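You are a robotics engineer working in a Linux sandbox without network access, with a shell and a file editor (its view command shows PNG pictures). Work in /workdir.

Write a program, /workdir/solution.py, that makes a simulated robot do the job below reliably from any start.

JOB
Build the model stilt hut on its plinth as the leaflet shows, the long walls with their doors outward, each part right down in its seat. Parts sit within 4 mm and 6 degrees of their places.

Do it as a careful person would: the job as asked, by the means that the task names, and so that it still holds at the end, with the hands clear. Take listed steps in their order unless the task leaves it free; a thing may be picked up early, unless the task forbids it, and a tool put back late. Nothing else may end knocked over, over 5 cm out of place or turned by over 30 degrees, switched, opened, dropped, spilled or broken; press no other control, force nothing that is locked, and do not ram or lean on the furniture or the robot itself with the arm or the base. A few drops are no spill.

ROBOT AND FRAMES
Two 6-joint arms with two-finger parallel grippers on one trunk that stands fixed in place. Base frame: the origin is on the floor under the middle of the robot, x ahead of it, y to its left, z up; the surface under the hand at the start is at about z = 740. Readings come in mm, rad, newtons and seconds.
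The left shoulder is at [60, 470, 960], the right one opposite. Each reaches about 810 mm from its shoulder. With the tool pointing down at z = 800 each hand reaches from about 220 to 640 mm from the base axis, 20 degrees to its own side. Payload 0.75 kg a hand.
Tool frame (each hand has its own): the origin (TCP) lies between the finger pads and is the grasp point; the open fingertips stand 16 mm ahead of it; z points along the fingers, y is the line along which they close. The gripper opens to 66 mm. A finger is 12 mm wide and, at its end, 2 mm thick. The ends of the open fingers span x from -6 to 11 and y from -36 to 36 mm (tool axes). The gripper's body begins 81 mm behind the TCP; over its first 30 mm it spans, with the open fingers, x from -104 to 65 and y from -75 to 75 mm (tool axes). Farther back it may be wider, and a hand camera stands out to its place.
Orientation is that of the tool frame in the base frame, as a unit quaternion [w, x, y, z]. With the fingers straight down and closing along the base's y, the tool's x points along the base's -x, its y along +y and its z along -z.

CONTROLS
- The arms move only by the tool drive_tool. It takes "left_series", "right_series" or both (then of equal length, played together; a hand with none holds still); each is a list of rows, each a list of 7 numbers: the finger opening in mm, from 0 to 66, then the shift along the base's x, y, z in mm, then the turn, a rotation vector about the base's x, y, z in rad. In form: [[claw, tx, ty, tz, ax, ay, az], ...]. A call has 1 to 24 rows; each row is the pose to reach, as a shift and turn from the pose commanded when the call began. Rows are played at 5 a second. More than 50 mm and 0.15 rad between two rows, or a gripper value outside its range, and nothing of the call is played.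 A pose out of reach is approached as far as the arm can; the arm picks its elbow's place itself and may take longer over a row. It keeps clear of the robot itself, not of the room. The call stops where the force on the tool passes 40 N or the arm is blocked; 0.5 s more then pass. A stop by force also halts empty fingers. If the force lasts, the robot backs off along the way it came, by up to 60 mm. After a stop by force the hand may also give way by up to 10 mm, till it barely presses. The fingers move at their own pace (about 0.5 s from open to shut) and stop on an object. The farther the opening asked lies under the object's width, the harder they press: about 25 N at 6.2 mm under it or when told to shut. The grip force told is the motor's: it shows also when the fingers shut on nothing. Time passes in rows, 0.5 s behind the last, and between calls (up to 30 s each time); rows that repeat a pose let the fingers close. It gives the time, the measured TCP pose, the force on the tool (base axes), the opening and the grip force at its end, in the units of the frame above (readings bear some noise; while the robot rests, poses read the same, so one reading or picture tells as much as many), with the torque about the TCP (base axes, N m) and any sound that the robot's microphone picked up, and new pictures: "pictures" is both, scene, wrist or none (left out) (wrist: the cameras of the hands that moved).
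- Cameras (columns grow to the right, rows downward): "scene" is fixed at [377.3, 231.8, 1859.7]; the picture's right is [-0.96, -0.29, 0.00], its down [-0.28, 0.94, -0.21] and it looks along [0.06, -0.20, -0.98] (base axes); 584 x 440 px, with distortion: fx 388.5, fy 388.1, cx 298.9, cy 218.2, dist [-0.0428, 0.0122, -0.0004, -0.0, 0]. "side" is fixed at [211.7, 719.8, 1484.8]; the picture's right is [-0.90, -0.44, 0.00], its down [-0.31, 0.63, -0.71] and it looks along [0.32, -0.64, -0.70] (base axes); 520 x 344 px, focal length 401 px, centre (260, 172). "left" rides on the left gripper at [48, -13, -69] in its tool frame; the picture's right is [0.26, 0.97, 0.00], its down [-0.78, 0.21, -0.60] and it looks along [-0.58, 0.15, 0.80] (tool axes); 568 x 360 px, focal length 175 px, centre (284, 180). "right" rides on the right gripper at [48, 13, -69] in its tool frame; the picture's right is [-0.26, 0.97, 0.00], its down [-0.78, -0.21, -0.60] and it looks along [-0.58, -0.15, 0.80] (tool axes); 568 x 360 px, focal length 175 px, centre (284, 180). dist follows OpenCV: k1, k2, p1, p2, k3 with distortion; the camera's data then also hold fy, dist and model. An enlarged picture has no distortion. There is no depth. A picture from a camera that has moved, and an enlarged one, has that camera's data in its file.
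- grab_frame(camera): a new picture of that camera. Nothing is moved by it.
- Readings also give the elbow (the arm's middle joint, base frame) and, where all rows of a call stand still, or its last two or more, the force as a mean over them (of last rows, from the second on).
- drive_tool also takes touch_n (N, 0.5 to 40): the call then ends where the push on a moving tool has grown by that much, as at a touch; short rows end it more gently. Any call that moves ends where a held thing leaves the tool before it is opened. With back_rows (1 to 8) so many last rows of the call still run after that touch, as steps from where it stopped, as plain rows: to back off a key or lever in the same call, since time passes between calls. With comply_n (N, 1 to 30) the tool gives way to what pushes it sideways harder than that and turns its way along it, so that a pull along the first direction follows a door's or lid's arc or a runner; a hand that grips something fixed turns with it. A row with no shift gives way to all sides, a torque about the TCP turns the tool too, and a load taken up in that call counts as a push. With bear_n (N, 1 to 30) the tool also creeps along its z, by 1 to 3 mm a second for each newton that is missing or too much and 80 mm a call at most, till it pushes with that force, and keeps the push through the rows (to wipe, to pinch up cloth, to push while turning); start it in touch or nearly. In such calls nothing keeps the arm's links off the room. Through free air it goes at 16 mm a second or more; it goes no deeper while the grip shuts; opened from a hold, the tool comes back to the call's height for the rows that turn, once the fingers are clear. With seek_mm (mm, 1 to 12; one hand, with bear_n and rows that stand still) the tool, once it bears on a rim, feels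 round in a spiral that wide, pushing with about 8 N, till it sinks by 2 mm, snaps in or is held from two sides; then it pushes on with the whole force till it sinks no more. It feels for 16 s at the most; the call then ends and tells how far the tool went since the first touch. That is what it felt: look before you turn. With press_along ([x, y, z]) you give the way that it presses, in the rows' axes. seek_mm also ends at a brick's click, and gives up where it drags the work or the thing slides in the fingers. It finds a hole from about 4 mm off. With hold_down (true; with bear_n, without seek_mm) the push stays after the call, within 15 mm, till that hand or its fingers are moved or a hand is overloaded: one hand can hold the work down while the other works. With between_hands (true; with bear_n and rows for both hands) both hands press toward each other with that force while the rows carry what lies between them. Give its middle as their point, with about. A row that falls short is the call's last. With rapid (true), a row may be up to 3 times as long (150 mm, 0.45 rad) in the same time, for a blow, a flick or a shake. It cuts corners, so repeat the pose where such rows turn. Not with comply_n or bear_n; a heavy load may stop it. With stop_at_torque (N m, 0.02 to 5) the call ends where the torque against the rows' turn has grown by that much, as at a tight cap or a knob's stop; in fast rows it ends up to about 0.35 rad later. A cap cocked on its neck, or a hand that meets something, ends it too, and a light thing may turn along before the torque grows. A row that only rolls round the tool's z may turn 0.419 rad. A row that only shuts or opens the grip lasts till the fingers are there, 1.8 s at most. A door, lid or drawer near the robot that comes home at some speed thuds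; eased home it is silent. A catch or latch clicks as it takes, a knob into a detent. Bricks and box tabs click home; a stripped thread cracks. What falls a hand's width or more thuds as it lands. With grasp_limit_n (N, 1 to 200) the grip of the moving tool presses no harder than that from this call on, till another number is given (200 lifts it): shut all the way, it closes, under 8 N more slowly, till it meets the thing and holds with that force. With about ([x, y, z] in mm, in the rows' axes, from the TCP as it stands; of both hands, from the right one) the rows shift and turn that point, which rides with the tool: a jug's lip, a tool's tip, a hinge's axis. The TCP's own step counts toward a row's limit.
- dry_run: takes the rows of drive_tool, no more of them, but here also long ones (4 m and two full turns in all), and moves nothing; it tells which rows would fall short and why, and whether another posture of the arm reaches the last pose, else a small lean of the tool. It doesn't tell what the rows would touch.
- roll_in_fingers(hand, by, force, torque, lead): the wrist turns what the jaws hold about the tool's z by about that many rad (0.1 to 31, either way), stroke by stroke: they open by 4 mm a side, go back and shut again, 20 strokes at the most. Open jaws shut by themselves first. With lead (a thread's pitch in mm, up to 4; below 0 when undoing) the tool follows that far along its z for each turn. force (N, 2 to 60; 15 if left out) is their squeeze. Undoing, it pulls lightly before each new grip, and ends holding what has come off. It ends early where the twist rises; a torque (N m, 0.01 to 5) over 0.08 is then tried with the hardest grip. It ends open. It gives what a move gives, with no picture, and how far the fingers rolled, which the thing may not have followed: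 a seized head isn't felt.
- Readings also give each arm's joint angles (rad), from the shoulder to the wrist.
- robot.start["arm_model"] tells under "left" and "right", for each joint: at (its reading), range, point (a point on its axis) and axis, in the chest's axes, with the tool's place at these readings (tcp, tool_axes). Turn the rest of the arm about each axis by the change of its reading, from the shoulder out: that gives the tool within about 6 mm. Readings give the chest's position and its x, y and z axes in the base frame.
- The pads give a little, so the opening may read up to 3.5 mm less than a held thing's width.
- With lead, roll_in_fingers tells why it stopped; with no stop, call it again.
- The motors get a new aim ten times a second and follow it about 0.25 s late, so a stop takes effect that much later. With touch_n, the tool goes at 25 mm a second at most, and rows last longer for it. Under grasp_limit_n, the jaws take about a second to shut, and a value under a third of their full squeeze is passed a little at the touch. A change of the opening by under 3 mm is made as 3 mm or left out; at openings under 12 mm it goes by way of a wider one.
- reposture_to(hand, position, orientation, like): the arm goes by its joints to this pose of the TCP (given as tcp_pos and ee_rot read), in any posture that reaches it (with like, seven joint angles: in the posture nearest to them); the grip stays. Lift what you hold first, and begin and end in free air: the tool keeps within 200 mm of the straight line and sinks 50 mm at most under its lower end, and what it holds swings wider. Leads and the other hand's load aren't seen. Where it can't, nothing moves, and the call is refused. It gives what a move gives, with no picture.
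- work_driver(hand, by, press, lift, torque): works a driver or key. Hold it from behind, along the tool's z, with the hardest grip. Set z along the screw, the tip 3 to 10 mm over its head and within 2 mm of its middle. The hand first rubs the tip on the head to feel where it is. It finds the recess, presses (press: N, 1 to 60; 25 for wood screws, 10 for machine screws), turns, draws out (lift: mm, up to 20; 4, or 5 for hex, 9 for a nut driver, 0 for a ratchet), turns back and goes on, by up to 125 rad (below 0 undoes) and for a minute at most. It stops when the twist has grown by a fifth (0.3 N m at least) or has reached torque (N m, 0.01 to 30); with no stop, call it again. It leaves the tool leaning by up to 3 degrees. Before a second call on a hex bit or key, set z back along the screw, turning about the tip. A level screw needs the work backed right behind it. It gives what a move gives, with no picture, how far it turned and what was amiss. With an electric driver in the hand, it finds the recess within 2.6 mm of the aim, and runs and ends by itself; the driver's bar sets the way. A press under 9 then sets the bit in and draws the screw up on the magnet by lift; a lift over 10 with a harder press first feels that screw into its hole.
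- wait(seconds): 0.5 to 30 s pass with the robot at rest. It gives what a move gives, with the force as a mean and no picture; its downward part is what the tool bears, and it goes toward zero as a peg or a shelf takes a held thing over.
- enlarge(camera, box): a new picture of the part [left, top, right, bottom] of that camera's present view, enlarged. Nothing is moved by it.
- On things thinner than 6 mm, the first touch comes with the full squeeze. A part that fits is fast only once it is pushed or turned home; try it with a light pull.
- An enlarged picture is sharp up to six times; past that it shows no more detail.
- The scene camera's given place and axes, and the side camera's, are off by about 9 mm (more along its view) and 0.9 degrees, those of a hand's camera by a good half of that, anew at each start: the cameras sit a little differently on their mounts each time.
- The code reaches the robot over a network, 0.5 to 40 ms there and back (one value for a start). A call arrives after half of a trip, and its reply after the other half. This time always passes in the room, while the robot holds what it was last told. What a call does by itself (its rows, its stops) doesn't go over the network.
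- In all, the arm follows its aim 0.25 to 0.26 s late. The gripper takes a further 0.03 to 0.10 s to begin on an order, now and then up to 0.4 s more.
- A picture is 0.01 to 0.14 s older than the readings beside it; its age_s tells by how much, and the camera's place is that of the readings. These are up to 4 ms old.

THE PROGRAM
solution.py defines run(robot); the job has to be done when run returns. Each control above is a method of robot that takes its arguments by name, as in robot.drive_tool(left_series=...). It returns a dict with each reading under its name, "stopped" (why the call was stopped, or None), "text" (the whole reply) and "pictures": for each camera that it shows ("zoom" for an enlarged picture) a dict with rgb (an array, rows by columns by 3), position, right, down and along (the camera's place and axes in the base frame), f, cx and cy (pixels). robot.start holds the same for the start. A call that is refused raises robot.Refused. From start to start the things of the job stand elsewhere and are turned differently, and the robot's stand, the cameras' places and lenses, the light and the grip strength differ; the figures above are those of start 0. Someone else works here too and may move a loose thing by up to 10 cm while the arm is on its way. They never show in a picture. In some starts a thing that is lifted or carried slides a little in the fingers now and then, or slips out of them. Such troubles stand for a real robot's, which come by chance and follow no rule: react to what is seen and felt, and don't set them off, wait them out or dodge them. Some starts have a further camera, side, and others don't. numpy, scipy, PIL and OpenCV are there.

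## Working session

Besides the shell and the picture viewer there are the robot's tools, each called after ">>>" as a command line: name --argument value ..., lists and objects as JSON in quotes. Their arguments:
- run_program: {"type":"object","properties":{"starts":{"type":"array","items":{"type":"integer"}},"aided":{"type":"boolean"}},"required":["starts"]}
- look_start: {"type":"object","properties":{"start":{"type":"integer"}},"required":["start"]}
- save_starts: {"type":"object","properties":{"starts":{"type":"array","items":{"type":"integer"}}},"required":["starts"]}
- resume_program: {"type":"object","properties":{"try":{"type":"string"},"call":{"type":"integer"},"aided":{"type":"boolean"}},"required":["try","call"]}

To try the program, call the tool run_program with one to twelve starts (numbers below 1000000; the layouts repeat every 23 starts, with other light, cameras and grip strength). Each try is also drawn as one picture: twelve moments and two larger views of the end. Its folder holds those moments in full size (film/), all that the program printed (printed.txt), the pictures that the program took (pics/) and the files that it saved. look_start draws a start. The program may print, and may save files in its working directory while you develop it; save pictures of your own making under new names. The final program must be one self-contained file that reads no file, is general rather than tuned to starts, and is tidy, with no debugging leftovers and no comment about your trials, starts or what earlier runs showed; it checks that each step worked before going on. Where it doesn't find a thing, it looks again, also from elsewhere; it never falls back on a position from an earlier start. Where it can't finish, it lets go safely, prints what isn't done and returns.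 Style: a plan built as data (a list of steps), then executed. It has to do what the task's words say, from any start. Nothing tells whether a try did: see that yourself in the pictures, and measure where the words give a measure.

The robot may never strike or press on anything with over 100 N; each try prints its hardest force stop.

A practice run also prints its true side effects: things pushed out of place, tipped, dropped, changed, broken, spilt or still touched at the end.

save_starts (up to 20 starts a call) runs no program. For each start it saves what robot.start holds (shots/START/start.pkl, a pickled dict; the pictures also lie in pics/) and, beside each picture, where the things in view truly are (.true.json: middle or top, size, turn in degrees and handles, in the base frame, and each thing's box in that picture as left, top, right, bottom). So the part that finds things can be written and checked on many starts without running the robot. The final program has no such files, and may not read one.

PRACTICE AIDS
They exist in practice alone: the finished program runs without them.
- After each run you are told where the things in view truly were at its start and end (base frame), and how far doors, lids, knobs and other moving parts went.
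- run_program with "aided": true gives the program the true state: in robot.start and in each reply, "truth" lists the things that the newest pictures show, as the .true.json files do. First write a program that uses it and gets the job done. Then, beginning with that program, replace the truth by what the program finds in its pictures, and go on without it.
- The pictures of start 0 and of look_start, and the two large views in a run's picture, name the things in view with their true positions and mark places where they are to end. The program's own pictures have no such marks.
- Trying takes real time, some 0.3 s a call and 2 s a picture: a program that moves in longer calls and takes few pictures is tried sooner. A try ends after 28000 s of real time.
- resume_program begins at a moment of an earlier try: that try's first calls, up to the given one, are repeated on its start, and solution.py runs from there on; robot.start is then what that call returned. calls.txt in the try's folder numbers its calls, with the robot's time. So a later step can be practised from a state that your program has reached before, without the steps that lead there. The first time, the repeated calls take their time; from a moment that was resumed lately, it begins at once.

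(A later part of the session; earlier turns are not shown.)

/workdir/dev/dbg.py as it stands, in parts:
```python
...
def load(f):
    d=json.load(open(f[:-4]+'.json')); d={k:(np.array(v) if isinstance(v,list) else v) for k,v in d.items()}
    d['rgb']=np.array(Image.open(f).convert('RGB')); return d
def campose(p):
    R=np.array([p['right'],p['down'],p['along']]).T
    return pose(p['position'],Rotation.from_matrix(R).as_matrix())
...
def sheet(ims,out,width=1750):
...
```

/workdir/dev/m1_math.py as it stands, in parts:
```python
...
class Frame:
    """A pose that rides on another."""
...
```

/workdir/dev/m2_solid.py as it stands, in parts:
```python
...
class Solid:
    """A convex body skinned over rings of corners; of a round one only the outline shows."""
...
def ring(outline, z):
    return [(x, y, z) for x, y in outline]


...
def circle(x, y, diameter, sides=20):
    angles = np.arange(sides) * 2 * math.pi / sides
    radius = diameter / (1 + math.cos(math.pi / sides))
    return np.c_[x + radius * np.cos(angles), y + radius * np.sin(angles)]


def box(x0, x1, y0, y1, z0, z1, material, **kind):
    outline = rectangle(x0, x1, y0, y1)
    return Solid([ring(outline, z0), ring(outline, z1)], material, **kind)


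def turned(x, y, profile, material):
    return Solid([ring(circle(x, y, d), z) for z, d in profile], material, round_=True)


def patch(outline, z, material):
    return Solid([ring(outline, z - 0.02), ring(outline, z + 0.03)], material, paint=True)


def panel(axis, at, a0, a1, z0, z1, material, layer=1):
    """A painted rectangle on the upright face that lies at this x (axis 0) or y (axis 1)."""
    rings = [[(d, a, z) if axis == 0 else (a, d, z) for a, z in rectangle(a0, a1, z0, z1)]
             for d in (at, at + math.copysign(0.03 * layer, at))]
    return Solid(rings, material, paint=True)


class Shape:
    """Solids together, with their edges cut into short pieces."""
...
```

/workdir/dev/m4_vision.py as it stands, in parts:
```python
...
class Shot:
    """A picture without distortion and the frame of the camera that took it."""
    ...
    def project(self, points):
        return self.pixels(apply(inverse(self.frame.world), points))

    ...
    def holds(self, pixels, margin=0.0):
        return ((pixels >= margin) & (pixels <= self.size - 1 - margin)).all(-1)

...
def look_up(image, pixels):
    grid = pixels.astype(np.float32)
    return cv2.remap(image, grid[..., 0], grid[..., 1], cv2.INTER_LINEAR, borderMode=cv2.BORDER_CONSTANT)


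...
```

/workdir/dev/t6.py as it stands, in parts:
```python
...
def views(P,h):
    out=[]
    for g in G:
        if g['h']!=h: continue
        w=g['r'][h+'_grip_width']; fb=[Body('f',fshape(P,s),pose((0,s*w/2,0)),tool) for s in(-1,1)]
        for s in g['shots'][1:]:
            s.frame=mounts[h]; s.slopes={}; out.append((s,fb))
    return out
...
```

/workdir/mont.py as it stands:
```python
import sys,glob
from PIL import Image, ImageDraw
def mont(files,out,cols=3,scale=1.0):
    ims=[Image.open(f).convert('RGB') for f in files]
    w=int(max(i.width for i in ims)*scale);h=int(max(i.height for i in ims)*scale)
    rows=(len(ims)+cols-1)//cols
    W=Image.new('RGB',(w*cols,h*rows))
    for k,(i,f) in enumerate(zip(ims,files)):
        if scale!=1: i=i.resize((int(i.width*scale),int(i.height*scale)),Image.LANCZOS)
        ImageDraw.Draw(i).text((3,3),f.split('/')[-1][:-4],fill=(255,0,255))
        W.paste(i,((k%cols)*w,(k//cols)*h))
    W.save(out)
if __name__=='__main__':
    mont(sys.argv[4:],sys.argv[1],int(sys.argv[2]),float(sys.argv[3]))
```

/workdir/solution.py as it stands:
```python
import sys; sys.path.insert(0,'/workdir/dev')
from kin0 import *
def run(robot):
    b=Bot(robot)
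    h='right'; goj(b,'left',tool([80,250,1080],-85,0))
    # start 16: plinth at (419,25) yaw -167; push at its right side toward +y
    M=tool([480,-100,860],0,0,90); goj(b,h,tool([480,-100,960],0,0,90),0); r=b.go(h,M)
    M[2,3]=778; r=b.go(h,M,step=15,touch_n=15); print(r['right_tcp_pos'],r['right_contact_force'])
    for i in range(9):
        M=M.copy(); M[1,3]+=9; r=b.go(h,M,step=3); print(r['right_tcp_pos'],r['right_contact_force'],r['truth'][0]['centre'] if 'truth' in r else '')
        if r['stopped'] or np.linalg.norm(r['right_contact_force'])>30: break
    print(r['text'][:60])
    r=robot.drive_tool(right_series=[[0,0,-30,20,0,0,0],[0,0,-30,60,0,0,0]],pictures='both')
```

```bash
cd /workdir; cat dev/geo.py; cat dev/kin0.py; cat dev/dbg.py
```

```text
from m2_solid import *
D=dict(cx=-3.5,fi_x0=-6,fi_x1=6,fi_t=2,fi_X0=-14,fi_X1=16,fi_T=20,fi_y=0,fi_Y=0,fi_o0=-14,fi_o1=16,fi_z=16,fl_h2=68,wa_s0=19,wa_s1=45,wa_di=5.5,wa_dhi=36,wa_pi=2,wa_rh2=44,bo_l1=36,bo_w1=10,bo_h1=17,pl_h=22,pl_y=102,hx=42,hy0=-14.5,hy1=70.5,hd=15.5,bx0=39,bx1=71,by=-72,sx=-22,sy0=-44,sy1=-74,fx=-88,fy=-80,ph=9,pd=8,pc=2,pt=5.5,
 w0y=12.5,w1x=83,w1y=0,w2x=57,w2y=-32.6,w3x=12,w3y=-46.5,w4x=-8,w4y=-76,w5x=-2,
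 st_h=66,st_d=14,st_t=77,st_pd=8,be_h=12,be_t=29,be_hy=42.5,be_py=28.5,be_hd=9.5,be_w=9,be_l=56.5,de_h=7,de_t=15,de_hx=42,de_hd=9.5,de_px=78,de_l=88,de_w=28,
 wa_l=54,wa_w=7,wa_h=49,wa_t=57,wa_px=28,wa_r0=32,wa_r1=34.5,wa_r2=50,wa_r3=52.5,wa_rw=11,wa_rh=46,wa_dw=8,wa_dh=38,wa_d0=0.5,wa_x0=24,wa_x1=40,wa_z0=16,wa_z1=38,
 en_w=7,en_l=21,en_h=49,en_a=9,en_z0=18,en_z1=38,ro_w=28,ro_l=47,ro_e=12,ro_h=34,ro_ry=7,ro_rx=27,ro_t=45,
 ra_w=8,ra_l=55,ra_b=8,ra_tw=6,ra_t0=25,ra_t=32,ra_hy=28.5,ra_hd=9.5,ra_p=2.5,ra_p1=17,ra_p2=38,ra_p3=51,
 sa_w=15,sa_l=33,sa_h=70,sa_h0=10,sa_r=9.4,bo_l=47,bo_w=14,bo_h=14,bo_cl=11,bo_cw=7,bo_t=22,bo_l0=44,bo_w0=12,bo_a=.5,bo_b=.8,bo_c=.8,bo_d=.42,
 fl_d=14,fl_h=62,fl_d2=7,fl_t=110,fl_l=32,fl_z0=88,fl_z1=108,rk_l=110,rk_w=22,rk_h=20,rk_hd=16.5)
def shapes(d):
    g=type('G',(),d); S={}
    def peg(x,y,z0,z1,dia=None):
        dia=dia or g.pd
        return turned(x,y,[(z0,dia),(z1-g.pc,dia),(z1,g.pt)],'peg')
    hole=lambda x,y,z,dia: Solid([ring(circle(x,y,dia),z),ring(circle(x,y,dia),z+.05)],'hole',paint=True)
    H=g.pl_h; Y=g.pl_y
    w=[(110,g.w0y),(g.w1x,g.w1y),(g.w2x,g.w2y),(g.w3x,g.w3y),(g.w4x,g.w4y),(g.w5x,-Y)]
    S['plinth']=[box(-110,110,-Y,Y,0,H,'sand'),patch([(110,-Y)]+w[:3],H,'water'),patch([(110,-Y)]+w[2:],H,'water')]+[hole(x,y,H,g.hd) for x,y in [(g.cx+g.hx,g.hy0),(g.cx+g.hx,g.hy1),(g.cx-g.hx,g.hy0),(g.cx-g.hx,g.hy1),(g.fx,g.fy)]]+[peg(x,y,H,H+g.ph) for x,y in [(g.bx0,g.by),(g.bx1,g.by),(g.sx,g.sy0),(g.sx,g.sy1)]]
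    S['stilt']=[turned(0,0,[(0,g.st_d),(g.st_h,g.st_d)],'dark'),peg(0,0,g.st_h,g.st_t,g.st_pd)]
    S['beam']=[box(-g.be_w,g.be_w,-g.be_l,g.be_l,0,g.be_h,'dark')]+[f for s in(-1,1) for f in (hole(0,s*g.be_hy,g.be_h,g.be_hd),peg(0,s*g.be_py,g.be_h,g.be_t))]
    S['deck']=[box(-g.de_l,g.de_l,-g.de_w,g.de_w,0,g.de_h,'deck')]+[f for s in(-1,1) for f in (hole(s*g.de_hx,0,g.de_h,g.de_hd),peg(s*g.de_px,0,g.de_h,g.de_t))]
    S['wall']=[box(-g.wa_l,g.wa_l,-g.wa_w,g.wa_w,0,g.wa_h,'wall'),panel(1,-g.wa_w,-g.wa_dw,g.wa_dw,g.wa_d0,g.wa_dh,'white'),panel(1,-g.wa_w,-g.wa_di,g.wa_di,g.wa_d0,g.wa_dhi,'frame',2)]+[f for s in(-1,1) for f in (peg(s*g.wa_px,0,g.wa_h,g.wa_t),box(s*g.wa_r0,s*g.wa_r1,g.wa_w,g.wa_rw,0,g.wa_rh,'rib'),box(s*g.wa_r2,s*g.wa_r3,g.wa_w,g.wa_rw,0,g.wa_rh,'rib'),panel(1,-g.wa_w,s*g.wa_s0,s*g.wa_s1,g.wa_z0,g.wa_z1,'frame'),panel(1,-g.wa_w,s*g.wa_x0,s*g.wa_x1,g.wa_z0,g.wa_z1,'white',2),panel(1,-g.wa_w,s*(g.wa_x0+g.wa_pi),s*(g.wa_x1-g.wa_pi),g.wa_z0+g.wa_pi,g.wa_z1-g.wa_pi,'pane',3))]
    S['end']=[box(-g.en_w,g.en_w,-g.en_l,g.en_l,0,g.en_h,'white')]+[panel(0,s*g.en_w,-g.en_a,g.en_a,g.en_z0,g.en_z1,'frame') for s in(-1,1)]
    pr=[(-g.ro_l,0),(g.ro_l,0),(g.ro_l,g.ro_e),(g.ro_ry,g.ro_h),(-g.ro_ry,g.ro_h),(-g.ro_l,g.ro_e)]
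    S['roof']=[Solid([[(x,y,z) for y,z in pr] for x in(-g.ro_w,g.ro_w)],'red'),box(-g.ro_rx,g.ro_rx,-g.ro_ry,g.ro_ry,g.ro_h,g.ro_t,'red')]
    S['railing']=[box(-g.ra_w,g.ra_w,-g.ra_l,g.ra_l,0,g.ra_b,'white'),box(-g.ra_tw,g.ra_tw,-g.ra_l,g.ra_l,g.ra_t0,g.ra_t,'white')]+[hole(0,s*g.ra_hy,g.ra_b,g.ra_hd) for s in(-1,1)]+[box(-g.ra_p,g.ra_p,y-g.ra_p,y+g.ra_p,g.ra_b,g.ra_t0,'white') for y in (0,g.ra_p1,-g.ra_p1,g.ra_p2,-g.ra_p2,g.ra_p3,-g.ra_p3)]
    zs=[0]+list(np.linspace(g.sa_h0,g.sa_h,7))
    S['stairs']=[box(-g.sa_w,g.sa_w,-g.sa_l+i*g.sa_r,g.sa_l,zs[i],zs[i+1],'deck') for i in range(7)]
    def hull(l,w,z):
        q=[(1,0),(g.bo_c,g.bo_d),(g.bo_a,g.bo_b),(0,1),(-g.bo_a,g.bo_b),(-g.bo_c,g.bo_d)]
        return [(l*a,w*b,z) for a,b in q]+[(-l*a,-w*b,z) for a,b in q]
    S['boat']=[Solid([hull(g.bo_l0,g.bo_w0,0),hull(g.bo_l,g.bo_w,g.bo_h)],'blue',round_=True),box(-g.bo_cl,g.bo_cl,-g.bo_cw,g.bo_cw,g.bo_h,g.bo_t,'white')]
    S['flag']=[turned(0,0,[(0,g.fl_d),(g.fl_h,g.fl_d),(g.fl_h2,g.fl_d2)],'white'),turned(0,0,[(g.fl_h2,g.fl_d2),(g.fl_t,g.fl_d2)],'white'),Solid([[(-3,y,g.fl_z0),(-3,y,g.fl_z1),(-g.fl_l,y,(g.fl_z0+g.fl_z1)/2)] for y in(-1,1)],'green')]
    S['rack']=[box(-g.rk_l,g.rk_l,-g.rk_w,g.rk_w,0,g.rk_h,'rack')]+[hole(46*i,0,g.rk_h,g.rk_hd) for i in range(-2,3)]
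    for sg in (-1,1):
        tip=[(g.fi_x0,sg*g.fi_y,g.fi_z),(g.fi_x1,sg*g.fi_y,g.fi_z),(g.fi_x1,sg*g.fi_t,g.fi_z),(g.fi_x0,sg*g.fi_t,g.fi_z)]
        root=[(g.fi_X0,sg*g.fi_Y,-24),(g.fi_X1,sg*g.fi_Y,-24),(g.fi_o1,sg*g.fi_T,-24),(g.fi_o0,sg*g.fi_T,-24)]
        S['finger%d'%sg]=[Solid([tip,root],'black'),Solid([[(x,y,-23.5) for x,y,z in root],ring(rectangle(-24,24,0,sg*40),-81)],'black',drawn=False)]
    return {k:Shape(v) for k,v in S.items()}
NAMES={'hut plinth':'plinth','dark stilt':'stilt','dark beam':'beam','deck board':'deck','long wall':'wall','white end wall':'end','roof half':'roof','white railing':'railing'}
import numpy as np, pickle, time
from scipy.spatial.transform import Rotation as Rot
def rv(v): return Rot.from_rotvec(v).as_matrix()
def logR(R): return Rot.from_matrix(R).as_rotvec()
def Rz(a): c,s=np.cos(a),np.sin(a); return np.array([[c,-s,0],[s,c,0],[0,0,1.]])
def Ry(a): c,s=np.cos(a),np.sin(a); return np.array([[c,0,s],[0,1.,0],[-s,0,c]])
def Rx(a): c,s=np.cos(a),np.sin(a); return np.array([[1.,0,0],[0,c,-s],[0,s,c]])
def T(R=np.eye(3),p=(0,0,0)):
    M=np.eye(4); M[:3,:3]=R; M[:3,3]=p; return M
SG={'left':-1,'right':1}
def fk(h,q,full=False):
    s=SG[h]; o=np.array([60,-470.*s,960])
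    R0=Rz(s*q[0]); R1=R0@Ry(q[1]); e=o+R1@[60,0,300.]
    R2=R1@Ry(q[2]); w=e+R2@[0,0,300.]
    R3=R2@Rz(s*q[3]); R4=R3@Ry(q[4]); R5=R4@Rz(s*q[5])
    p=w+R5@[0,0,199.8]
    if full:
        ax=np.array([s*R0[:,2],R0[:,1],R0[:,1],s*R2[:,2],R3[:,1],s*R5[:,2]]); pt=np.array([o,o,e,w,w,w])
        return T(R5,p),np.vstack([np.cross(ax,p-pt).T,ax.T]),pt
    return T(R5,p)
def ikn(h,M,q):
    q=np.array(q,float)
    for i in range(30):
        F,J,_=fk(h,q,True); e=np.r_[M[:3,3]-F[:3,3],logR(M[:3,:3]@F[:3,:3].T)]
        d=np.linalg.solve(J,e); q+=d*min(1,.3/max(abs(d).max(),1e-9))
        if abs(d).max()<1e-8: break
    return q
def q6(r,h): q=r[h+'_joint angles']; return np.array(q[:2]+q[3:])
def pose(r,h):
    w,x,y,z=r[h+'_ee_rot']; return T(Rot.from_quat([x,y,z,w]).as_matrix(),r[h+'_tcp_pos'])
def tool(p,az,tilt,spin=0):
    "tool leaning by tilt toward azimuth az"
    return T(Rz(np.radians(az))@Ry(np.pi-np.radians(tilt))@Rz(np.radians(spin)),p)
class Bot:
    def __init__(s,robot):
        s.robot=robot; s.r=robot.start; s.cmd={h:pose(s.r,h) for h in SG}; s.g={h:66 for h in SG}; s.log=[]
    def rows(s,h,Ms,g=None,**k):
        C=s.cmd[h]
        if g is not None: s.g[h]=g
        rows=[[s.g[h],*(M[:3,3]-C[:3,3]),*logR(M[:3,:3]@C[:3,:3].T)] for M in Ms]
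        k.setdefault('pictures','none')
        r=s.robot.drive_tool(**{h+'_series':[[float(x) for x in r] for r in rows]},**k)
        s.r=r; s.cmd[h]=Ms[-1].copy()
        if r['stopped']: print('STOP',r['stopped'])
        s.log.append(dict(h=h,cmd=s.cmd[h].copy(),r={k:v for k,v in r.items() if k!='pictures'},pics={c:{a:b for a,b in p.items() if a!='rgb'} for c,p in r.get('pictures',{}).items()}))
        return r
    def go(s,h,M,g=None,step=40,hold=0,**k):
        C=s.cmd[h].copy(); d=M[:3,3]-C[:3,3]; w=logR(M[:3,:3]@C[:3,:3].T)
        n=max(1,int(np.ceil(max(np.linalg.norm(d)/step,np.linalg.norm(w)/.13))))
        Ms=[T(rv(w*i/n)@C[:3,:3],C[:3,3]+d*i/n) for i in range(1,n+1)]+[M]*hold
        for i in range(0,len(Ms),20): r=s.rows(h,Ms[i:i+20],g,**k)
        return r
    def zoom(s,cam,u,v,k,wh=(568,360)):
        w,h=wh[0]/k/2,wh[1]/k/2
        u=np.clip(u,w,wh[0]-w); v=np.clip(v,h,wh[1]-h)
        return s.robot.enlarge(camera=cam,box=[int(u-w),int(v-h),int(u+w),int(v+h)])['pictures']['zoom']
def proj(c,P):
    d=np.array(P)-c['position']; z=d@c['along']
    return c['cx']+c['f']*(d@c['right'])/z, c['cy']+c['f']*(d@c['down'])/z
L1=np.hypot(60,300);A0=np.arctan2(60,300)
def ik(h,M):
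    s=SG[h]; d=M[:3,3]-199.8*M[:3,2]-[60,-470.*s,960]
    r=np.hypot(d[0],d[1]); c=(d@d-L1**2-9e4)/(600*L1)
    if abs(c)>.985: return None
    b=np.arccos(c); q0=np.arctan2(d[1],d[0]); q1=np.arctan2(r,d[2])-np.arctan2(300*np.sin(b),L1+300*c)-A0; q2=b+A0
    W=(Rz(q0)@Ry(q1+q2)).T@M[:3,:3]
    return np.array([s*q0,q1,q2,s*np.arctan2(W[1,2],W[0,2]),np.arccos(W[2,2]),s*np.arctan2(W[2,1],-W[2,0])])
def goj(b,h,M,g=None,**k):
    qa=ik(h,b.cmd[h]); qb=ik(h,M); n=2
    while True:
        Ms=[fk(h,qa+(qb-qa)*i/n) for i in range(n+1)]
        if max(max(np.linalg.norm(a[:3,3]-c[:3,3])/45,np.linalg.norm(logR(a[:3,:3]@c[:3,:3].T))/.13) for a,c in zip(Ms,Ms[1:]))<1: break
        n+=1
    Ms=Ms[1:]+[M]
    for i in range(0,len(Ms),16): r=b.rows(h,Ms[i:i+16],g,**(k if i+16>=len(Ms) else {}))
    return r
import json,glob,pickle
from m4_vision import *
from PIL import Image
def load(f):
    d=json.load(open(f[:-4]+'.json')); d={k:(np.array(v) if isinstance(v,list) else v) for k,v in d.items()}
    d['rgb']=np.array(Image.open(f).convert('RGB')); return d
def campose(p):
    R=np.array([p['right'],p['down'],p['along']]).T
    return pose(p['position'],Rotation.from_matrix(R).as_matrix())
def overlay(o,k=1,crop=False):
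    im=cv2.resize(o.shot.rgb,None,fx=k,fy=k,interpolation=cv2.INTER_CUBIC).copy()
    fo=getattr(o,'found',np.ones(len(o.body)))
    for p,f,s in zip(o.pixel,fo,o.signed):
        c=((0,255,0) if s else (0,255,255)) if f>.5 else ((255,0,0) if s else (255,0,255))
        q=(p+.5)*k-.5
        cv2.circle(im,(int(round(q[0]*8)),int(round(q[1]*8))),8 if k>1 else 3,c,-1,shift=3)
    if crop:
        lo=np.maximum((o.pixel.min(0)-15)*k,0).astype(int); hi=((o.pixel.max(0)+15)*k).astype(int)
        im=im[lo[1]:hi[1],lo[0]:hi[0]]
    return im
def sheet(ims,out,width=1750):
    x=y=h=0; pos=[]
    for im in ims:
        if x+im.shape[1]>width and x: x=0;y+=h;h=0
        pos.append((x,y)); x+=im.shape[1]+2; h=max(h,im.shape[0]+2)
    W=np.zeros((y+h,max(p[0]+i.shape[1] for p,i in zip(pos,ims)),3),np.uint8)
    for (x,y),im in zip(pos,ims): W[y:y+im.shape[0],x:x+im.shape[1]]=im
    Image.fromarray(W).save(out)
```

```bash
cd /workdir; ls start0/pics pics | head -40; cat dev/t7.py; cat shots/0/*/*scene.true.json 2>/dev/null | head -c 3000; ls shots/0 shots/0/*
```

```text
pics:

start0/pics:
000_left.json
000_left.png
000_right.json
000_right.png
000_scene.json
000_scene.png
000_side.json
000_side.png
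from dbg import *
np.set_printoptions(suppress=True)
from scipy.optimize import least_squares
nom={'left':np.array([[.2565,-.7756,-.5768,47.70],[.9666,.2056,.1533,-12.80],[0,-.5968,.8024,-68.70],[0,0,0,1]]),'right':np.array([[-.2560,-.7757,-.577,47.85],[.9667,-.2052,-.1528,12.75],[0,-.5968,.8024,-69.96],[0,0,0,1]])}
for h in nom: nom[h][:3,:3]=Rotation.from_matrix(nom[h][:3,:3]).as_matrix()
data=[]
for d in sorted(glob.glob('runs/007_*')):
    V=pickle.load(open(d+'/views.pkl','rb'))
    for h in nom:
        L=[]
        for v in V:
            if v['name']=='finger' and v['h']==h and v['r'][h+'_grip_width']>10:
                p=v['pics'][1]; g=cv2.GaussianBlur(p['rgb'].astype(np.float32),(0,0),.6)[...,0]
                m=(g<80).astype(np.uint8); m=cv2.morphologyEx(m,cv2.MORPH_OPEN,np.ones((3,3)))
                n,lab,st,_=cv2.connectedComponentsWithStats(m)
                for i in range(1,n):
                    if st[i,4]<8000 or st[i,1]+st[i,3]<355 or st[i,1]<5: continue
                    c=max(cv2.findContours((lab==i).astype(np.uint8),cv2.RETR_EXTERNAL,cv2.CHAIN_APPROX_NONE)[0],key=len)[:,0].astype(float)
                    sg=1 if c[:,0].mean()>284 else -1; top=c[np.argmin(c[:,1]+.5*sg*c[:,0])]
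                    c=c[(np.linalg.norm(c-top,axis=1)<120)&(c[:,0]>2)&(c[:,0]<565)&(c[:,1]<357)&(c[:,1]>2)]
                    q=apply(inverse(nom[h]),[4.5,sg*v['r'][h+'_grip_width']/2,16]); q=q[:2]/q[2]*p['f']+[p['cx'],p['cy']]
                    if norm(q-top)>45 or cv2.contourArea(c.astype(np.float32))<.9*cv2.contourArea(cv2.convexHull(c.astype(np.float32))): continue
                    L.append((sg,v['r'][h+'_grip_width'],(c[::3]+.5-[p['cx'],p['cy']])/p['f'],p,c))
        data.append((h,L))
keys=dict(x0=-4.5,x1=4.5,y=0,t=1.5,X0=-18,X1=18,Y=2,T=23,o0=-16,o1=16,Y1=2)
def pts(P,sg,g):
    x0,x1,y,t,X0,X1,Y,T,o0,o1,Y1=P
    a=np.array([(x0,y,16),(x1,y,16),(x0,t,16),(x1,t,16),(X0,Y,-34),(X1,Y1,-34),(o0,T,-34),(o1,T,-34)]); a[:,1]=sg*(a[:,1]+g/2); return a
def hull(P,sg,g,M):
    q=apply(inverse(M),pts(P,sg,g)); q=q[:,:2]/q[:,2:]
    return q[cv2.convexHull(q.astype(np.float32),returnPoints=False)[:,0]]
def res(x):
    P=x[:11]; out=[]
    for i,(h,L) in enumerate(data):
        tw=x[11+6*i:][:6]; M=pose(nom[h][:3,3]+tw[:3],nom[h][:3,:3]@rot(tw[3:]/100))
        for sg,g,c,_,_ in L:
            q=hull(P,sg,g,M); e=unit(np.roll(q,-1,0)-q); n=np.c_[e[:,1],-e[:,0]]
            out.append(((c[:,None]-q)*n).sum(2).max(1)*437+.5)
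        out+= [tw[:3]/3*3,tw[3:]/.55*3]
    return np.concatenate(out+[(P-list(keys.values()))*1])
x=np.r_[list(keys.values()),np.zeros(6*len(data))]
print([len(L) for h,L in data])
x[11:]=least_squares(lambda y:res(np.r_[x[:11],y]),x[11:],loss='soft_l1',f_scale=3,max_nfev=10).x
for fs in (3,1): x=least_squares(res,x,loss='soft_l1',f_scale=fs,max_nfev=25).x
print({k:round(float(v),2) for k,v in zip(keys,x)}); print(np.median(abs(res(x)))); print(x[11:].reshape(-1,6).round(2))
ims=[]
for i in (0,3,4):
    h,L=data[i]; tw=x[11+6*i:][:6]; M=pose(nom[h][:3,3]+tw[:3],nom[h][:3,:3]@rot(tw[3:]/100)); D={}
    for sg,g,c,p,cc in L:
        im=D.setdefault(g,p['rgb'].copy()); q=hull(x[:11],sg,g,M)*p['f']+[p['cx'],p['cy']]-.5
        cv2.polylines(im,[np.round(q*8).astype(np.int32)],True,(255,0,0),1,cv2.LINE_AA,3)
    ims+=list(D.values())
sheet(ims,'v/a.png')
{"time_s": 0.0, "things": [{"name": "hut plinth", "centre": [528.0, 5.0, 755.0], "size": [220.0, 205.0, 31.0], "yaw": -97.0, "tilt": 0, "foot_top_z": [740.0, 771.0], "box": [223, 171, 318, 266]}, {"name": "dark stilt", "centre": [375.0, 269.0, 782.0], "size": [14.0, 14.0, 77.0], "yaw": -91.0, "tilt": 0, "foot_top_z": [744.0, 821.0], "box": [293, 319, 298, 325]}, {"name": "dark stilt", "centre": [375.0, 223.0, 782.0], "size": [14.0, 14.0, 77.0], "yaw": -91.0, "tilt": 0, "foot_top_z": [744.0, 821.0], "box": [298, 303, 303, 308]}, {"name": "dark stilt", "centre": [374.0, 177.0, 782.0], "size": [14.0, 14.0, 77.0], "yaw": -91.0, "tilt": 0, "foot_top_z": [744.0, 821.0], "box": [302, 286, 308, 292]}, {"name": "dark stilt", "centre": [373.0, 131.0, 782.0], "size": [14.0, 14.0, 77.0], "yaw": -91.0, "tilt": 0, "foot_top_z": [744.0, 821.0], "box": [307, 270, 313, 277]}, {"name": "dark beam", "centre": [488.0, 177.0, 754.0], "size": [18.0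, 113.0, 29.0], "yaw": -97.0, "tilt": 0, "foot_top_z": [740.0, 769.0], "box": [248, 268, 286, 290]}, {"name": "deck board", "centre": [517.0, 262.0, 747.0], "size": [176.0, 56.0, 15.0], "yaw": -4.0, "tilt": 0, "foot_top_z": [740.0, 755.0], "box": [216, 284, 281, 325]}, {"name": "long wall", "centre": [375.0, -175.0, 768.0], "size": [108.0, 18.0, 57.0], "yaw": 78.0, "tilt": 0, "foot_top_z": [740.0, 797.0], "box": [326, 156, 349, 194]}, {"name": "white end wall", "centre": [498.0, -164.0, 764.0], "size": [14.0, 42.0, 49.0], "yaw": -135.0, "tilt": 0, "foot_top_z": [740.0, 789.0], "box": [291, 158, 302, 176]}, {"name": "roof half", "centre": [602.0, -194.0, 762.0], "size": [56.0, 94.0, 45.0], "yaw": -87.0, "tilt": 0, "foot_top_z": [740.0, 785.0], "box": [250, 138, 284, 164]}, {"name": "white railing", "centre": [689.0, -417.0, 756.0], "size": [16.0, 110.0, 32.0], "yaw": 160.0, "tilt": 0, "foot_top_z": [740.0, 772.0], "box": [250, 66, 275, 98]}, {"name": "dark beam", "centre": [360.0, -13.0, 754.0], "size": [18.0, 113.0, 29.0], "yaw": 170.0, "tilt": 0, "foot_top_z": [740.0, 769.0], "box": [318, 211, 339, 245]}, {"name": "deck board", "centre": [592.0, 412.0, 747.0], "size": [176.0, 56.0, 15.0], "yaw": 15.0, "tilt": 0, "foot_top_z": [740.0, 755.0], "box": [173, 338, 239, 362]}, {"name": "long wall", "centre": [428.0, -211.0, 768.0], "size": [108.0, 18.0, 57.0], "yaw": -101.0, "tilt": 0, "foot_top_z": [740.0, 797.0], "box": [313, 141, 335, 178]}, {"name": "white end wall", "centre": [607.0, -291.0, 764.0], "size": [14.0, 42.0, 49.0], "yaw": 130.0, "tilt": 0, "foot_top_z": [740.0, 789.0], "box": [267, 113, 282, 129]}, {"name": "roof half", "centre": [708.0, -296.0, 762.0], "size": [56.0, 94.0, 45.0], "yaw": 72.0, "tilt": 0, "foot_top_z": [740.0, 785.0], "box": [228, 99, 262, 129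]}]}shots/0/start.pkl

shots/0:
pics
start.pkl

shots/0/pics:
000_left.json
000_left.png
000_left.true.json
000_right.json
000_right.png
000_right.true.json
000_scene.json
000_scene.png
000_scene.true.json
000_side.json
000_side.png
000_side.true.json
```

View /workdir/start0/pics/000_scene.png

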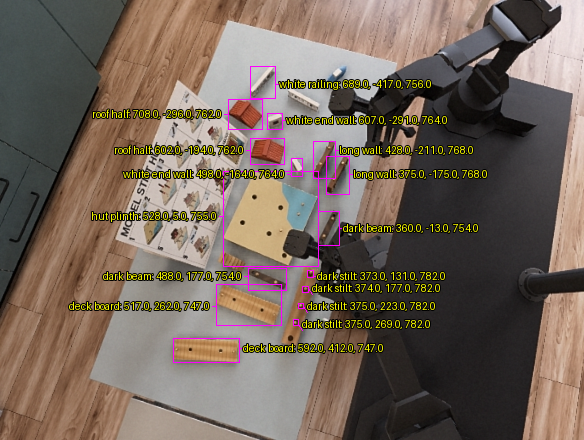

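```bash
cd /workdir; ls v | head -80; ls runs/004_start0 runs/004_start0/pics runs/003_start0/pics| head -80; cat runs/008_start16/printed.txt | tail -30
```

```text
a.png
b.png
bundle.pkl
bundle1.pkl
bundle2.pkl
c.png
cams.pkl
runs/003_start0/pics:
000_left.json
000_left.png
000_right.json
000_right.png
000_scene.json
000_scene.png
000_side.json
000_side.png
001_zoom.json
001_zoom.png
002_zoom.json
002_zoom.png
003_zoom.json
003_zoom.png
004_zoom.json
004_zoom.png
005_zoom.json
005_zoom.png
006_zoom.json
006_zoom.png
007_zoom.json
007_zoom.png
008_zoom.json
008_zoom.png
009_zoom.json
009_zoom.png

runs/004_start0:
calls.txt
film
film.png
pics
printed.txt
solution.py

runs/004_start0/pics:
000_left.json
000_left.png
000_right.json
000_right.png
000_scene.json
000_scene.png
000_side.json
000_side.png
002_zoom.json
002_zoom.png
003_zoom.json
003_zoom.png
004_zoom.json
004_zoom.png
005_zoom.json
005_zoom.png
006_zoom.json
006_zoom.png
007_zoom.json
007_zoom.png
008_zoom.json
008_zoom.png
009_zoom.json
009_zoom.png
010_zoom.json
010_zoom.png
011_zoom.json
011_zoom.png
012_zoom.json
012_zoom.png
013_zoom.json
013_zoom.png
014_zoom.json
014_zoom.png
015_zoom.json
015_zoom.png
016_zoom.json
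016_zoom.png
017_zoom.json
017_zoom.png
018_zoom.json
018_zoom.png
019_zoom.json
[478.9, -101.3, 783.3] [1.9, 2.1, 3.8]
[477.2, -96.8, 777.5] [-12.4, -12.2, 1.7] [419.0, 25.0, 755.0]
[476.6, -87.1, 777.4] [-13.4, -12.7, 1.8] [419.0, 25.0, 755.0]
[477.5, -78.0, 777.1] [-14.5, -13.3, 1.9] [419.0, 25.0, 755.0]
[478.3, -71.4, 776.6] [-14.4, -15.4, 1.6] [419.0, 25.0, 755.0]
[483.9, -68.9, 776.8] [-15.7, -19.2, 3.2] [419.0, 26.0, 755.0]
[489.0, -64.4, 776.9] [-15.7, -20.0, 2.9] [419.0, 28.0, 755.0]
STOP stopped in row 3 (right hand): the force on the tool passed its limit at 40 N (the readings are from after the stop); the commanded pose is now the measured one
[482.5, -41.6, 789.8] [16.9, 18.1, -4.3] [419.0, 31.0, 755.0]
t: 19.7
left_tcp_pos: [81.0, 250.5, 1082.3]
left_ee_rot: [-0
```

```bash
cd /workdir; python3 mont.py v/a.png 3 1 runs/003_start0/pics/00[1-9]_zoom.png
```

```text
(no output)
```

View /workdir/v/a.png

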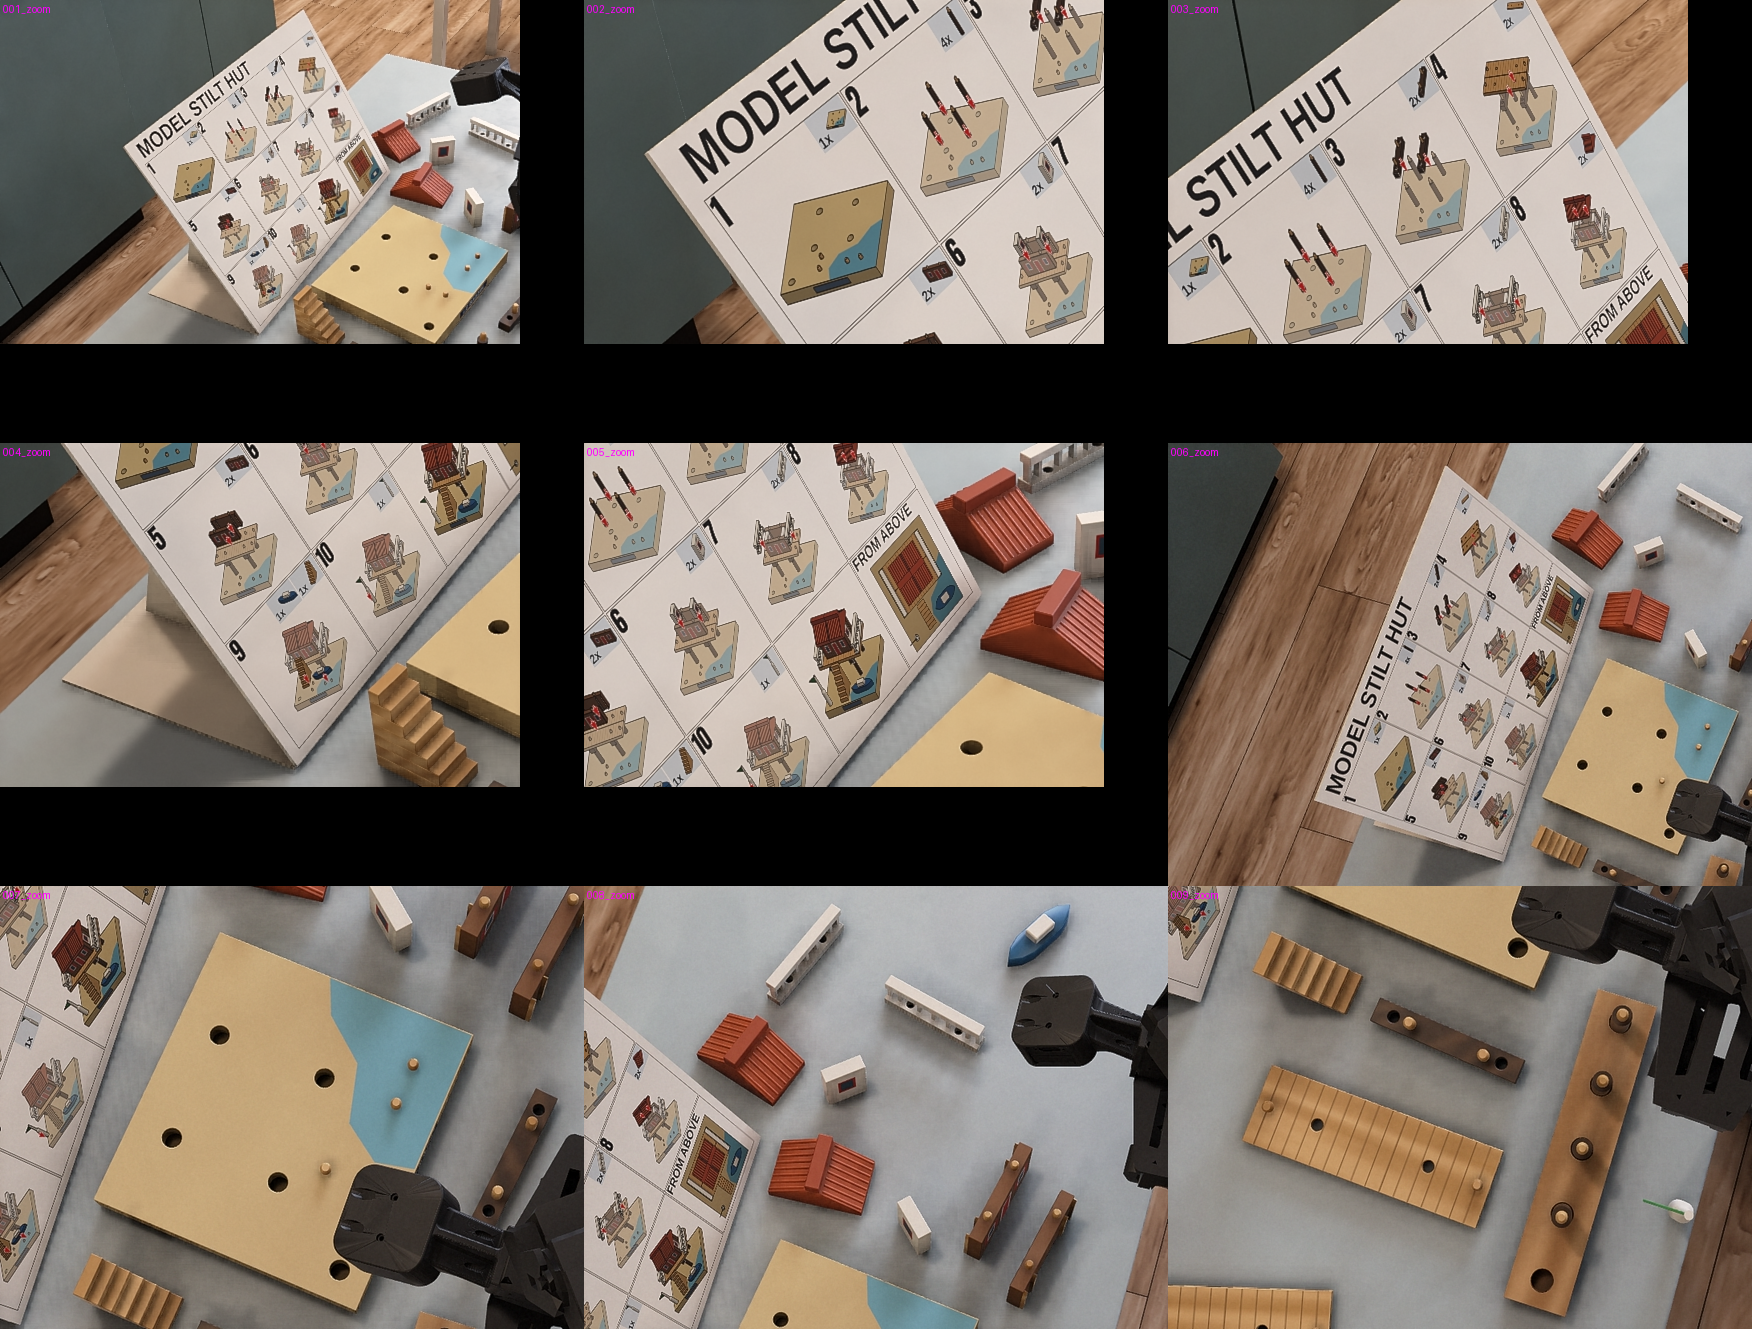

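```bash
cd /workdir; cat > dev/m3_kit.py <<'EOF'
from m2_solid import *
# ---------------------------------------------------------------- the kit (mm; each part stands on z = 0)

TABLE_Z = 740.0
PLINTH_TOP, SOCKET_DEPTH = 24.1, 18.0
HUT_X, HUT_Y = -4.5, 27.5
SPAN, HALF_BAY, RAIL_X = 42.1, 28.6, 79.3
STILT_TOP, BEAM_TOP, DECK_TOP, WALL_TOP = 66.0, 13.7, 7.7, 49.8
FLAG_SOCKET = (-87.6, -80.8)
BOAT_PEGS, STAIR_PEGS = [(39.9, -70.6), (71.9, -70.6)], [(-24.6, -42.7), (-24.6, -70.8)]
BOTH = (-1, 1)


def peg(x, y, foot, top):
    return turned(x, y, [(foot, 8.0), (top - 2.3, 8.0), (top, 5.3)], "peg")


def hole(x, y, z, diameter):
    return patch(circle(x, y, diameter), z + 0.02, "hole")


def plinth_solids():
    shore = [(110, 12.5), (83.2, -0.1), (57.2, -32.5), (13.45, -44.8), (-6, -73.2), (0.8, -102.5)]
    sockets = [(HUT_X + i * SPAN, HUT_Y + j * SPAN) for i in BOTH for j in BOTH] + [FLAG_SOCKET]
    return ([box(-110, 110, -102.5, 102.5, 0, PLINTH_TOP, "sand")]
            + [patch([(110, -102.5)] + bay, PLINTH_TOP, "water") for bay in (shore[:3], shore[2:])]
            + [hole(x, y, PLINTH_TOP, 14.5) for x, y in sockets]
            + [peg(x, y, PLINTH_TOP, PLINTH_TOP + 7) for x, y in BOAT_PEGS + STAIR_PEGS])


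def stilt_solids():
    return [turned(0, 0, [(0, 13.9), (STILT_TOP, 13.9)], "dark"), peg(0, 0, STILT_TOP, 77)]


def beam_solids():
    return ([box(-8.95, 8.95, -56.6, 56.6, 0, BEAM_TOP, "dark")] + [hole(0, s * SPAN, BEAM_TOP, 8.7) for s in BOTH]
            + [peg(0, s * HALF_BAY, BEAM_TOP, 29.4) for s in BOTH])


def deck_solids():
    return ([box(-88.2, 88.2, -28.15, 28.15, 0, DECK_TOP, "deck")] + [hole(s * SPAN, 0, DECK_TOP, 8.7) for s in BOTH]
            + [peg(s * RAIL_X, 0, DECK_TOP, 15.05) for s in BOTH])


def wall_solids():
    face = 7.05
    solids = [box(-53.9, 53.9, -face, face, 0, WALL_TOP, "wall"),
              panel(1, -face, -9.8, 9.8, 0.4, 39.4, "white"), panel(1, -face, -7.4, 7.4, 0.4, 36.9, "frame", 2)]
    for s in BOTH:
        solids += [peg(s * HALF_BAY, 0, WALL_TOP, 57.3),
                   box(s * 30.7, s * 34.4, face, 10.55, 0, 46, "rib"), box(s * 49.85, s * 53.3, face, 10.55, 0, 46, "rib"),
                   panel(1, -face, s * 18.4, s * 45.5, 17.1, 37.8, "frame"),
                   panel(1, -face, s * 24.7, s * 39.15, 17.1, 37.8, "white", 2),
                   panel(1, -face, s * 26.6, s * 37.25, 19.0, 35.9, "pane", 3)]
    return solids


def end_solids():
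    return [box(-6.95, 6.95, -20.65, 20.65, 0, 49, "white")] + [panel(0, s * 6.95, -9, 9, 17.2, 37.3, "frame") for s in BOTH]


def railing_solids():
    posts = [box(-2.25, 2.25, y - 2.25, y + 2.25, 7.6, 24.1, "white") for y in (0, 17.1, -17.1, 40.3, -40.3, 52.4, -52.4)]
    return ([box(-8, 8, -55, 55, 0, 7.6, "white"), box(-5.85, 5.85, -55, 55, 24.1, 31.8, "white")]
            + [hole(0, s * HALF_BAY, 7.6, 8.7) for s in BOTH] + posts)


def roof_solids():
    gable = [(-47.2, 0), (47.2, 0), (47.2, 8.7), (6.8, 33.9), (-6.8, 33.9), (-47.2, 8.7)]
    return [Solid([[(s * 27.85, y, z) for y, z in gable] for s in BOTH], "red"), box(-27.6, 27.6, -6.8, 6.8, 33.9, 44.4, "red")]


def boat_solids():
    side = [(1, 0), (0.74, 0.68), (0.44, 1), (-0.44, 1), (-0.74, 0.68)]
    hull = [(s * 45.9 * a, s * 13 * b) for s in BOTH for a, b in side]
    return [Solid([ring(hull, 0), ring(hull, 14.1)], "blue", round_=True), box(-13.8, 13.8, -7.8, 7.8, 14.1, 23.2, "white")]


def stairs_solids():
    return [box(-15, 15, -30.2 + 8.66 * i, 30.2, 9.87 * i, 9.87 * (i + 1), "deck") for i in range(7)]


def flag_solids():
    pennant = Solid([[(-3, s, 93.4), (-3, s, 109), (-29.9, s, 101.2)] for s in BOTH], "green")
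    return [turned(0, 0, [(0, 13.8), (60.6, 13.8), (68.9, 6.6)], "white"), turned(0, 0, [(68.9, 6.6), (111.9, 6.6)], "white"), pennant]


def rack_solids():
    return [box(-110.25, 110.25, -22.05, 22.05, 0, 17.7, "rack")] + [hole(46 * i, 0, 17.7, 15.7) for i in range(-2, 3)]


SHAPES = {name: Shape(make()) for name, make in dict(
    plinth=plinth_solids, rack=rack_solids, stilt=stilt_solids, beam=beam_solids, deck=deck_solids, wall=wall_solids,
    end=end_solids, railing=railing_solids, roof=roof_solids, boat=boat_solids, stairs=stairs_solids,
    flag=flag_solids).items()}
EOF
python3 - <<'EOF'
import sys,pickle; sys.path.insert(0,'dev')
import numpy as np
V=pickle.load(open('runs/007_start2/views.pkl','rb'))
for v in V: print(v['name'],v['h'],len(v['pics']),[p['rgb'].shape for p in v['pics']][:2], np.round(v['r'][(v['h'] or 'left')+'_tcp_pos']), list(v['r'].keys()) if v is V[0] else '')
print({k:(v if k!='rgb' else 0) for k,v in V[0]['pics'][0].items()}); print({k:(v if k!='rgb' else 0) for k,v in V[0]['pics'][1].items()})
EOF
cat runs/007_start2/solution.py
```

```text
survey left 14 [(440, 584, 3), (443, 584, 3)] [  82.  248. 1084.] ['stopped', 'text', 't', 'left_tcp_pos', 'left_ee_rot', 'left_contact_force', 'left_torque', 'left_grip_width', 'left_finger_force', 'left_joint angles', 'left_elbow', 'right_tcp_pos', 'right_ee_rot', 'right_contact_force', 'right_torque', 'right_grip_width', 'right_finger_force', 'right_joint angles', 'right_elbow', "right joints allow a turn about the tool's z of", 'chest position', 'chest axes', 'truth']
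finger left 2 [(360, 568, 3), (360, 568, 3)] [428. 400. 904.] 
finger left 2 [(360, 568, 3), (360, 568, 3)] [428. 400. 904.] 
finger left 2 [(360, 568, 3), (360, 568, 3)] [428. 400. 904.] 
look left 1 [(360, 568, 3)] [442.  96. 952.] 
look left 1 [(360, 568, 3)] [349. 357. 943.] 
look left 1 [(360, 568, 3)] [377. 349. 914.] 
look left 1 [(360, 568, 3)] [443. 322. 932.] 
look left 1 [(360, 568, 3)] [336.  86. 950.] 
look left 1 [(360, 568, 3)] [462.  37. 953.] 
look left 1 [(360, 568, 3)] [368. 390. 920.] 
look left 1 [(360, 568, 3)] [456. 339. 920.] 
look left 1 [(360, 568, 3)] [336. 182. 936.] 
finger right 2 [(360, 568, 3), (360, 568, 3)] [ 428. -401.  906.] 
finger right 2 [(360, 568, 3), (360, 568, 3)] [ 427. -401.  906.] 
finger right 2 [(360, 568, 3), (360, 568, 3)] [ 427. -401.  906.] 
look right 1 [(360, 568, 3)] [ 336. -154.  940.] 
look right 1 [(360, 568, 3)] [ 506. -286.  959.] 
look right 1 [(360, 568, 3)] [ 337. -370.  938.] 
look right 1 [(360, 568, 3)] [ 337. -400.  944.] 
look right 1 [(360, 568, 3)] [ 470. -281.  946.] 
look right 1 [(360, 568, 3)] [ 483. -252.  949.] 
look right 1 [(360, 568, 3)] [ 341. -338.  915.] 
look right 1 [(360, 568, 3)] [ 458. -166.  913.] 
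look right 1 [(360, 568, 3)] [ 498. -375.  925.] 
{'position': array([ 701.1, -221.4, 1827. ]), 'right': array([0.7595, 0.6505, 0.    ]), 'down': array([ 0.6177, -0.7212, -0.3136]), 'along': array([-0.204 ,  0.2382, -0.9495]), 'f': 358.9, 'cx': 298.9, 'cy': 218.2, 'fy': 358.5, 'dist': array([-0.0428,  0.0122, -0.0004, -0.    ,  0.    ]), 'model': 'radial', 'age_s': 0.058, 'rgb': 0}
{'position': array([ 701.1, -221.4, 1827. ]), 'right': array([0.7595, 0.6505, 0.    ]), 'down': array([ 0.6177, -0.7212, -0.3136]), 'along': array([-0.204 ,  0.2382, -0.9495]), 'f': 1036.0, 'cx': 887.7, 'cy': 69.8, 'age_s': 0.078, 'rgb': 0}
import sys; sys.path.insert(0,'/workdir/dev')
from kin0 import *
import json,os
def run(robot):
    b=Bot(robot); out=[]
    def keep(h,r,pics,name): out.append(dict(h=h,name=name,r={k:v for k,v in r.items() if k!='pictures'},cmd=b.cmd[h].copy(),pics=pics))
    park={h:tool([80,-250*SG[h],1080],85*SG[h],0) for h in SG}
    for h in SG: r=goj(b,h,park[h])
    c=robot.grab_frame(camera='scene')['pictures']['scene']
    uv=np.array([proj(c,[x,y,760]) for x in np.linspace(290,800,12) for y in np.linspace(-620,600,28)])
    tiles=[]
    for i in range(4):
        for j in range(4):
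            u0,v0=i*130,j*98
            if ((uv[:,0]>u0+10)&(uv[:,0]<u0+184)&(uv[:,1]>v0+10)&(uv[:,1]<v0+136)).any():
                tiles.append(robot.enlarge(camera='scene',box=[u0,v0,u0+194,v0+146])['pictures']['zoom'])
    keep('left',r,[c]+tiles,'survey')
    P0=np.array([t for t in robot.start['truth'] if t['name']=='hut plinth'][0]['centre'])
    rng=np.random.default_rng(int(P0[0]))
    for h in SG:
        o=np.array([60,-470*SG[h],960])
        M=tool([430,-400*SG[h],900],0,0); goj(b,h,tool([400,-400*SG[h],1000],0,0)); goj(b,h,M)
        for g in (0,30,66):
            r=b.rows(h,[M,M,M],g,pictures='wrist'); c=r['pictures'][h]
            keep(h,r,[c,b.zoom(h,284,180,2.5)],'finger')
        n=0
        while n<9:
            P=np.r_[rng.uniform(330,520),-SG[h]*rng.uniform(0,400),rng.uniform(910,960)]
            az=np.degrees(np.arctan2(*(P-o)[1::-1]))
            M=tool(P,az+rng.uniform(-60,60),rng.uniform(0,35),rng.uniform(-170,170)); q=ik(h,M)
            if q is None or abs(q[5])>2.9 or q[4]>2.1 or abs(q[3])>1.2 or (M@[-110,0,-81,1])[2]<900: continue
            r=goj(b,h,M,pictures='wrist'); keep(h,r,[r['pictures'][h]],'look'); n+=1
        goj(b,h,park[h])
    pickle.dump(out,open('views.pkl','wb')); print(len(tiles))
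```

```bash
cd /workdir; cat > dev/t8.py <<'EOF'
from dbg import *
ims=[]
for d in sorted(glob.glob('runs/007_*')):
    V=pickle.load(open(d+'/views.pkl','rb')); P=V[0]['pics']; cam=Frame(campose(P[0]))
    xs,ys=np.meshgrid(np.arange(880,240,-1.5),np.arange(660,-700,-1.5),indexing='ij')
    pts=np.stack([xs,ys,0*xs+750],-1); out=np.zeros(xs.shape+(3,),np.uint8)
    for p in P[1:]:
        s=Shot(p,cam); px=s.project(pts); m=s.holds(px,2); out[m]=look_up(s.rgb,px)[m]
    ims.append(out)
sheet(ims,'v/a.png',1850)
EOF
python3 dev/t8.py
```

```text
(no output)
```

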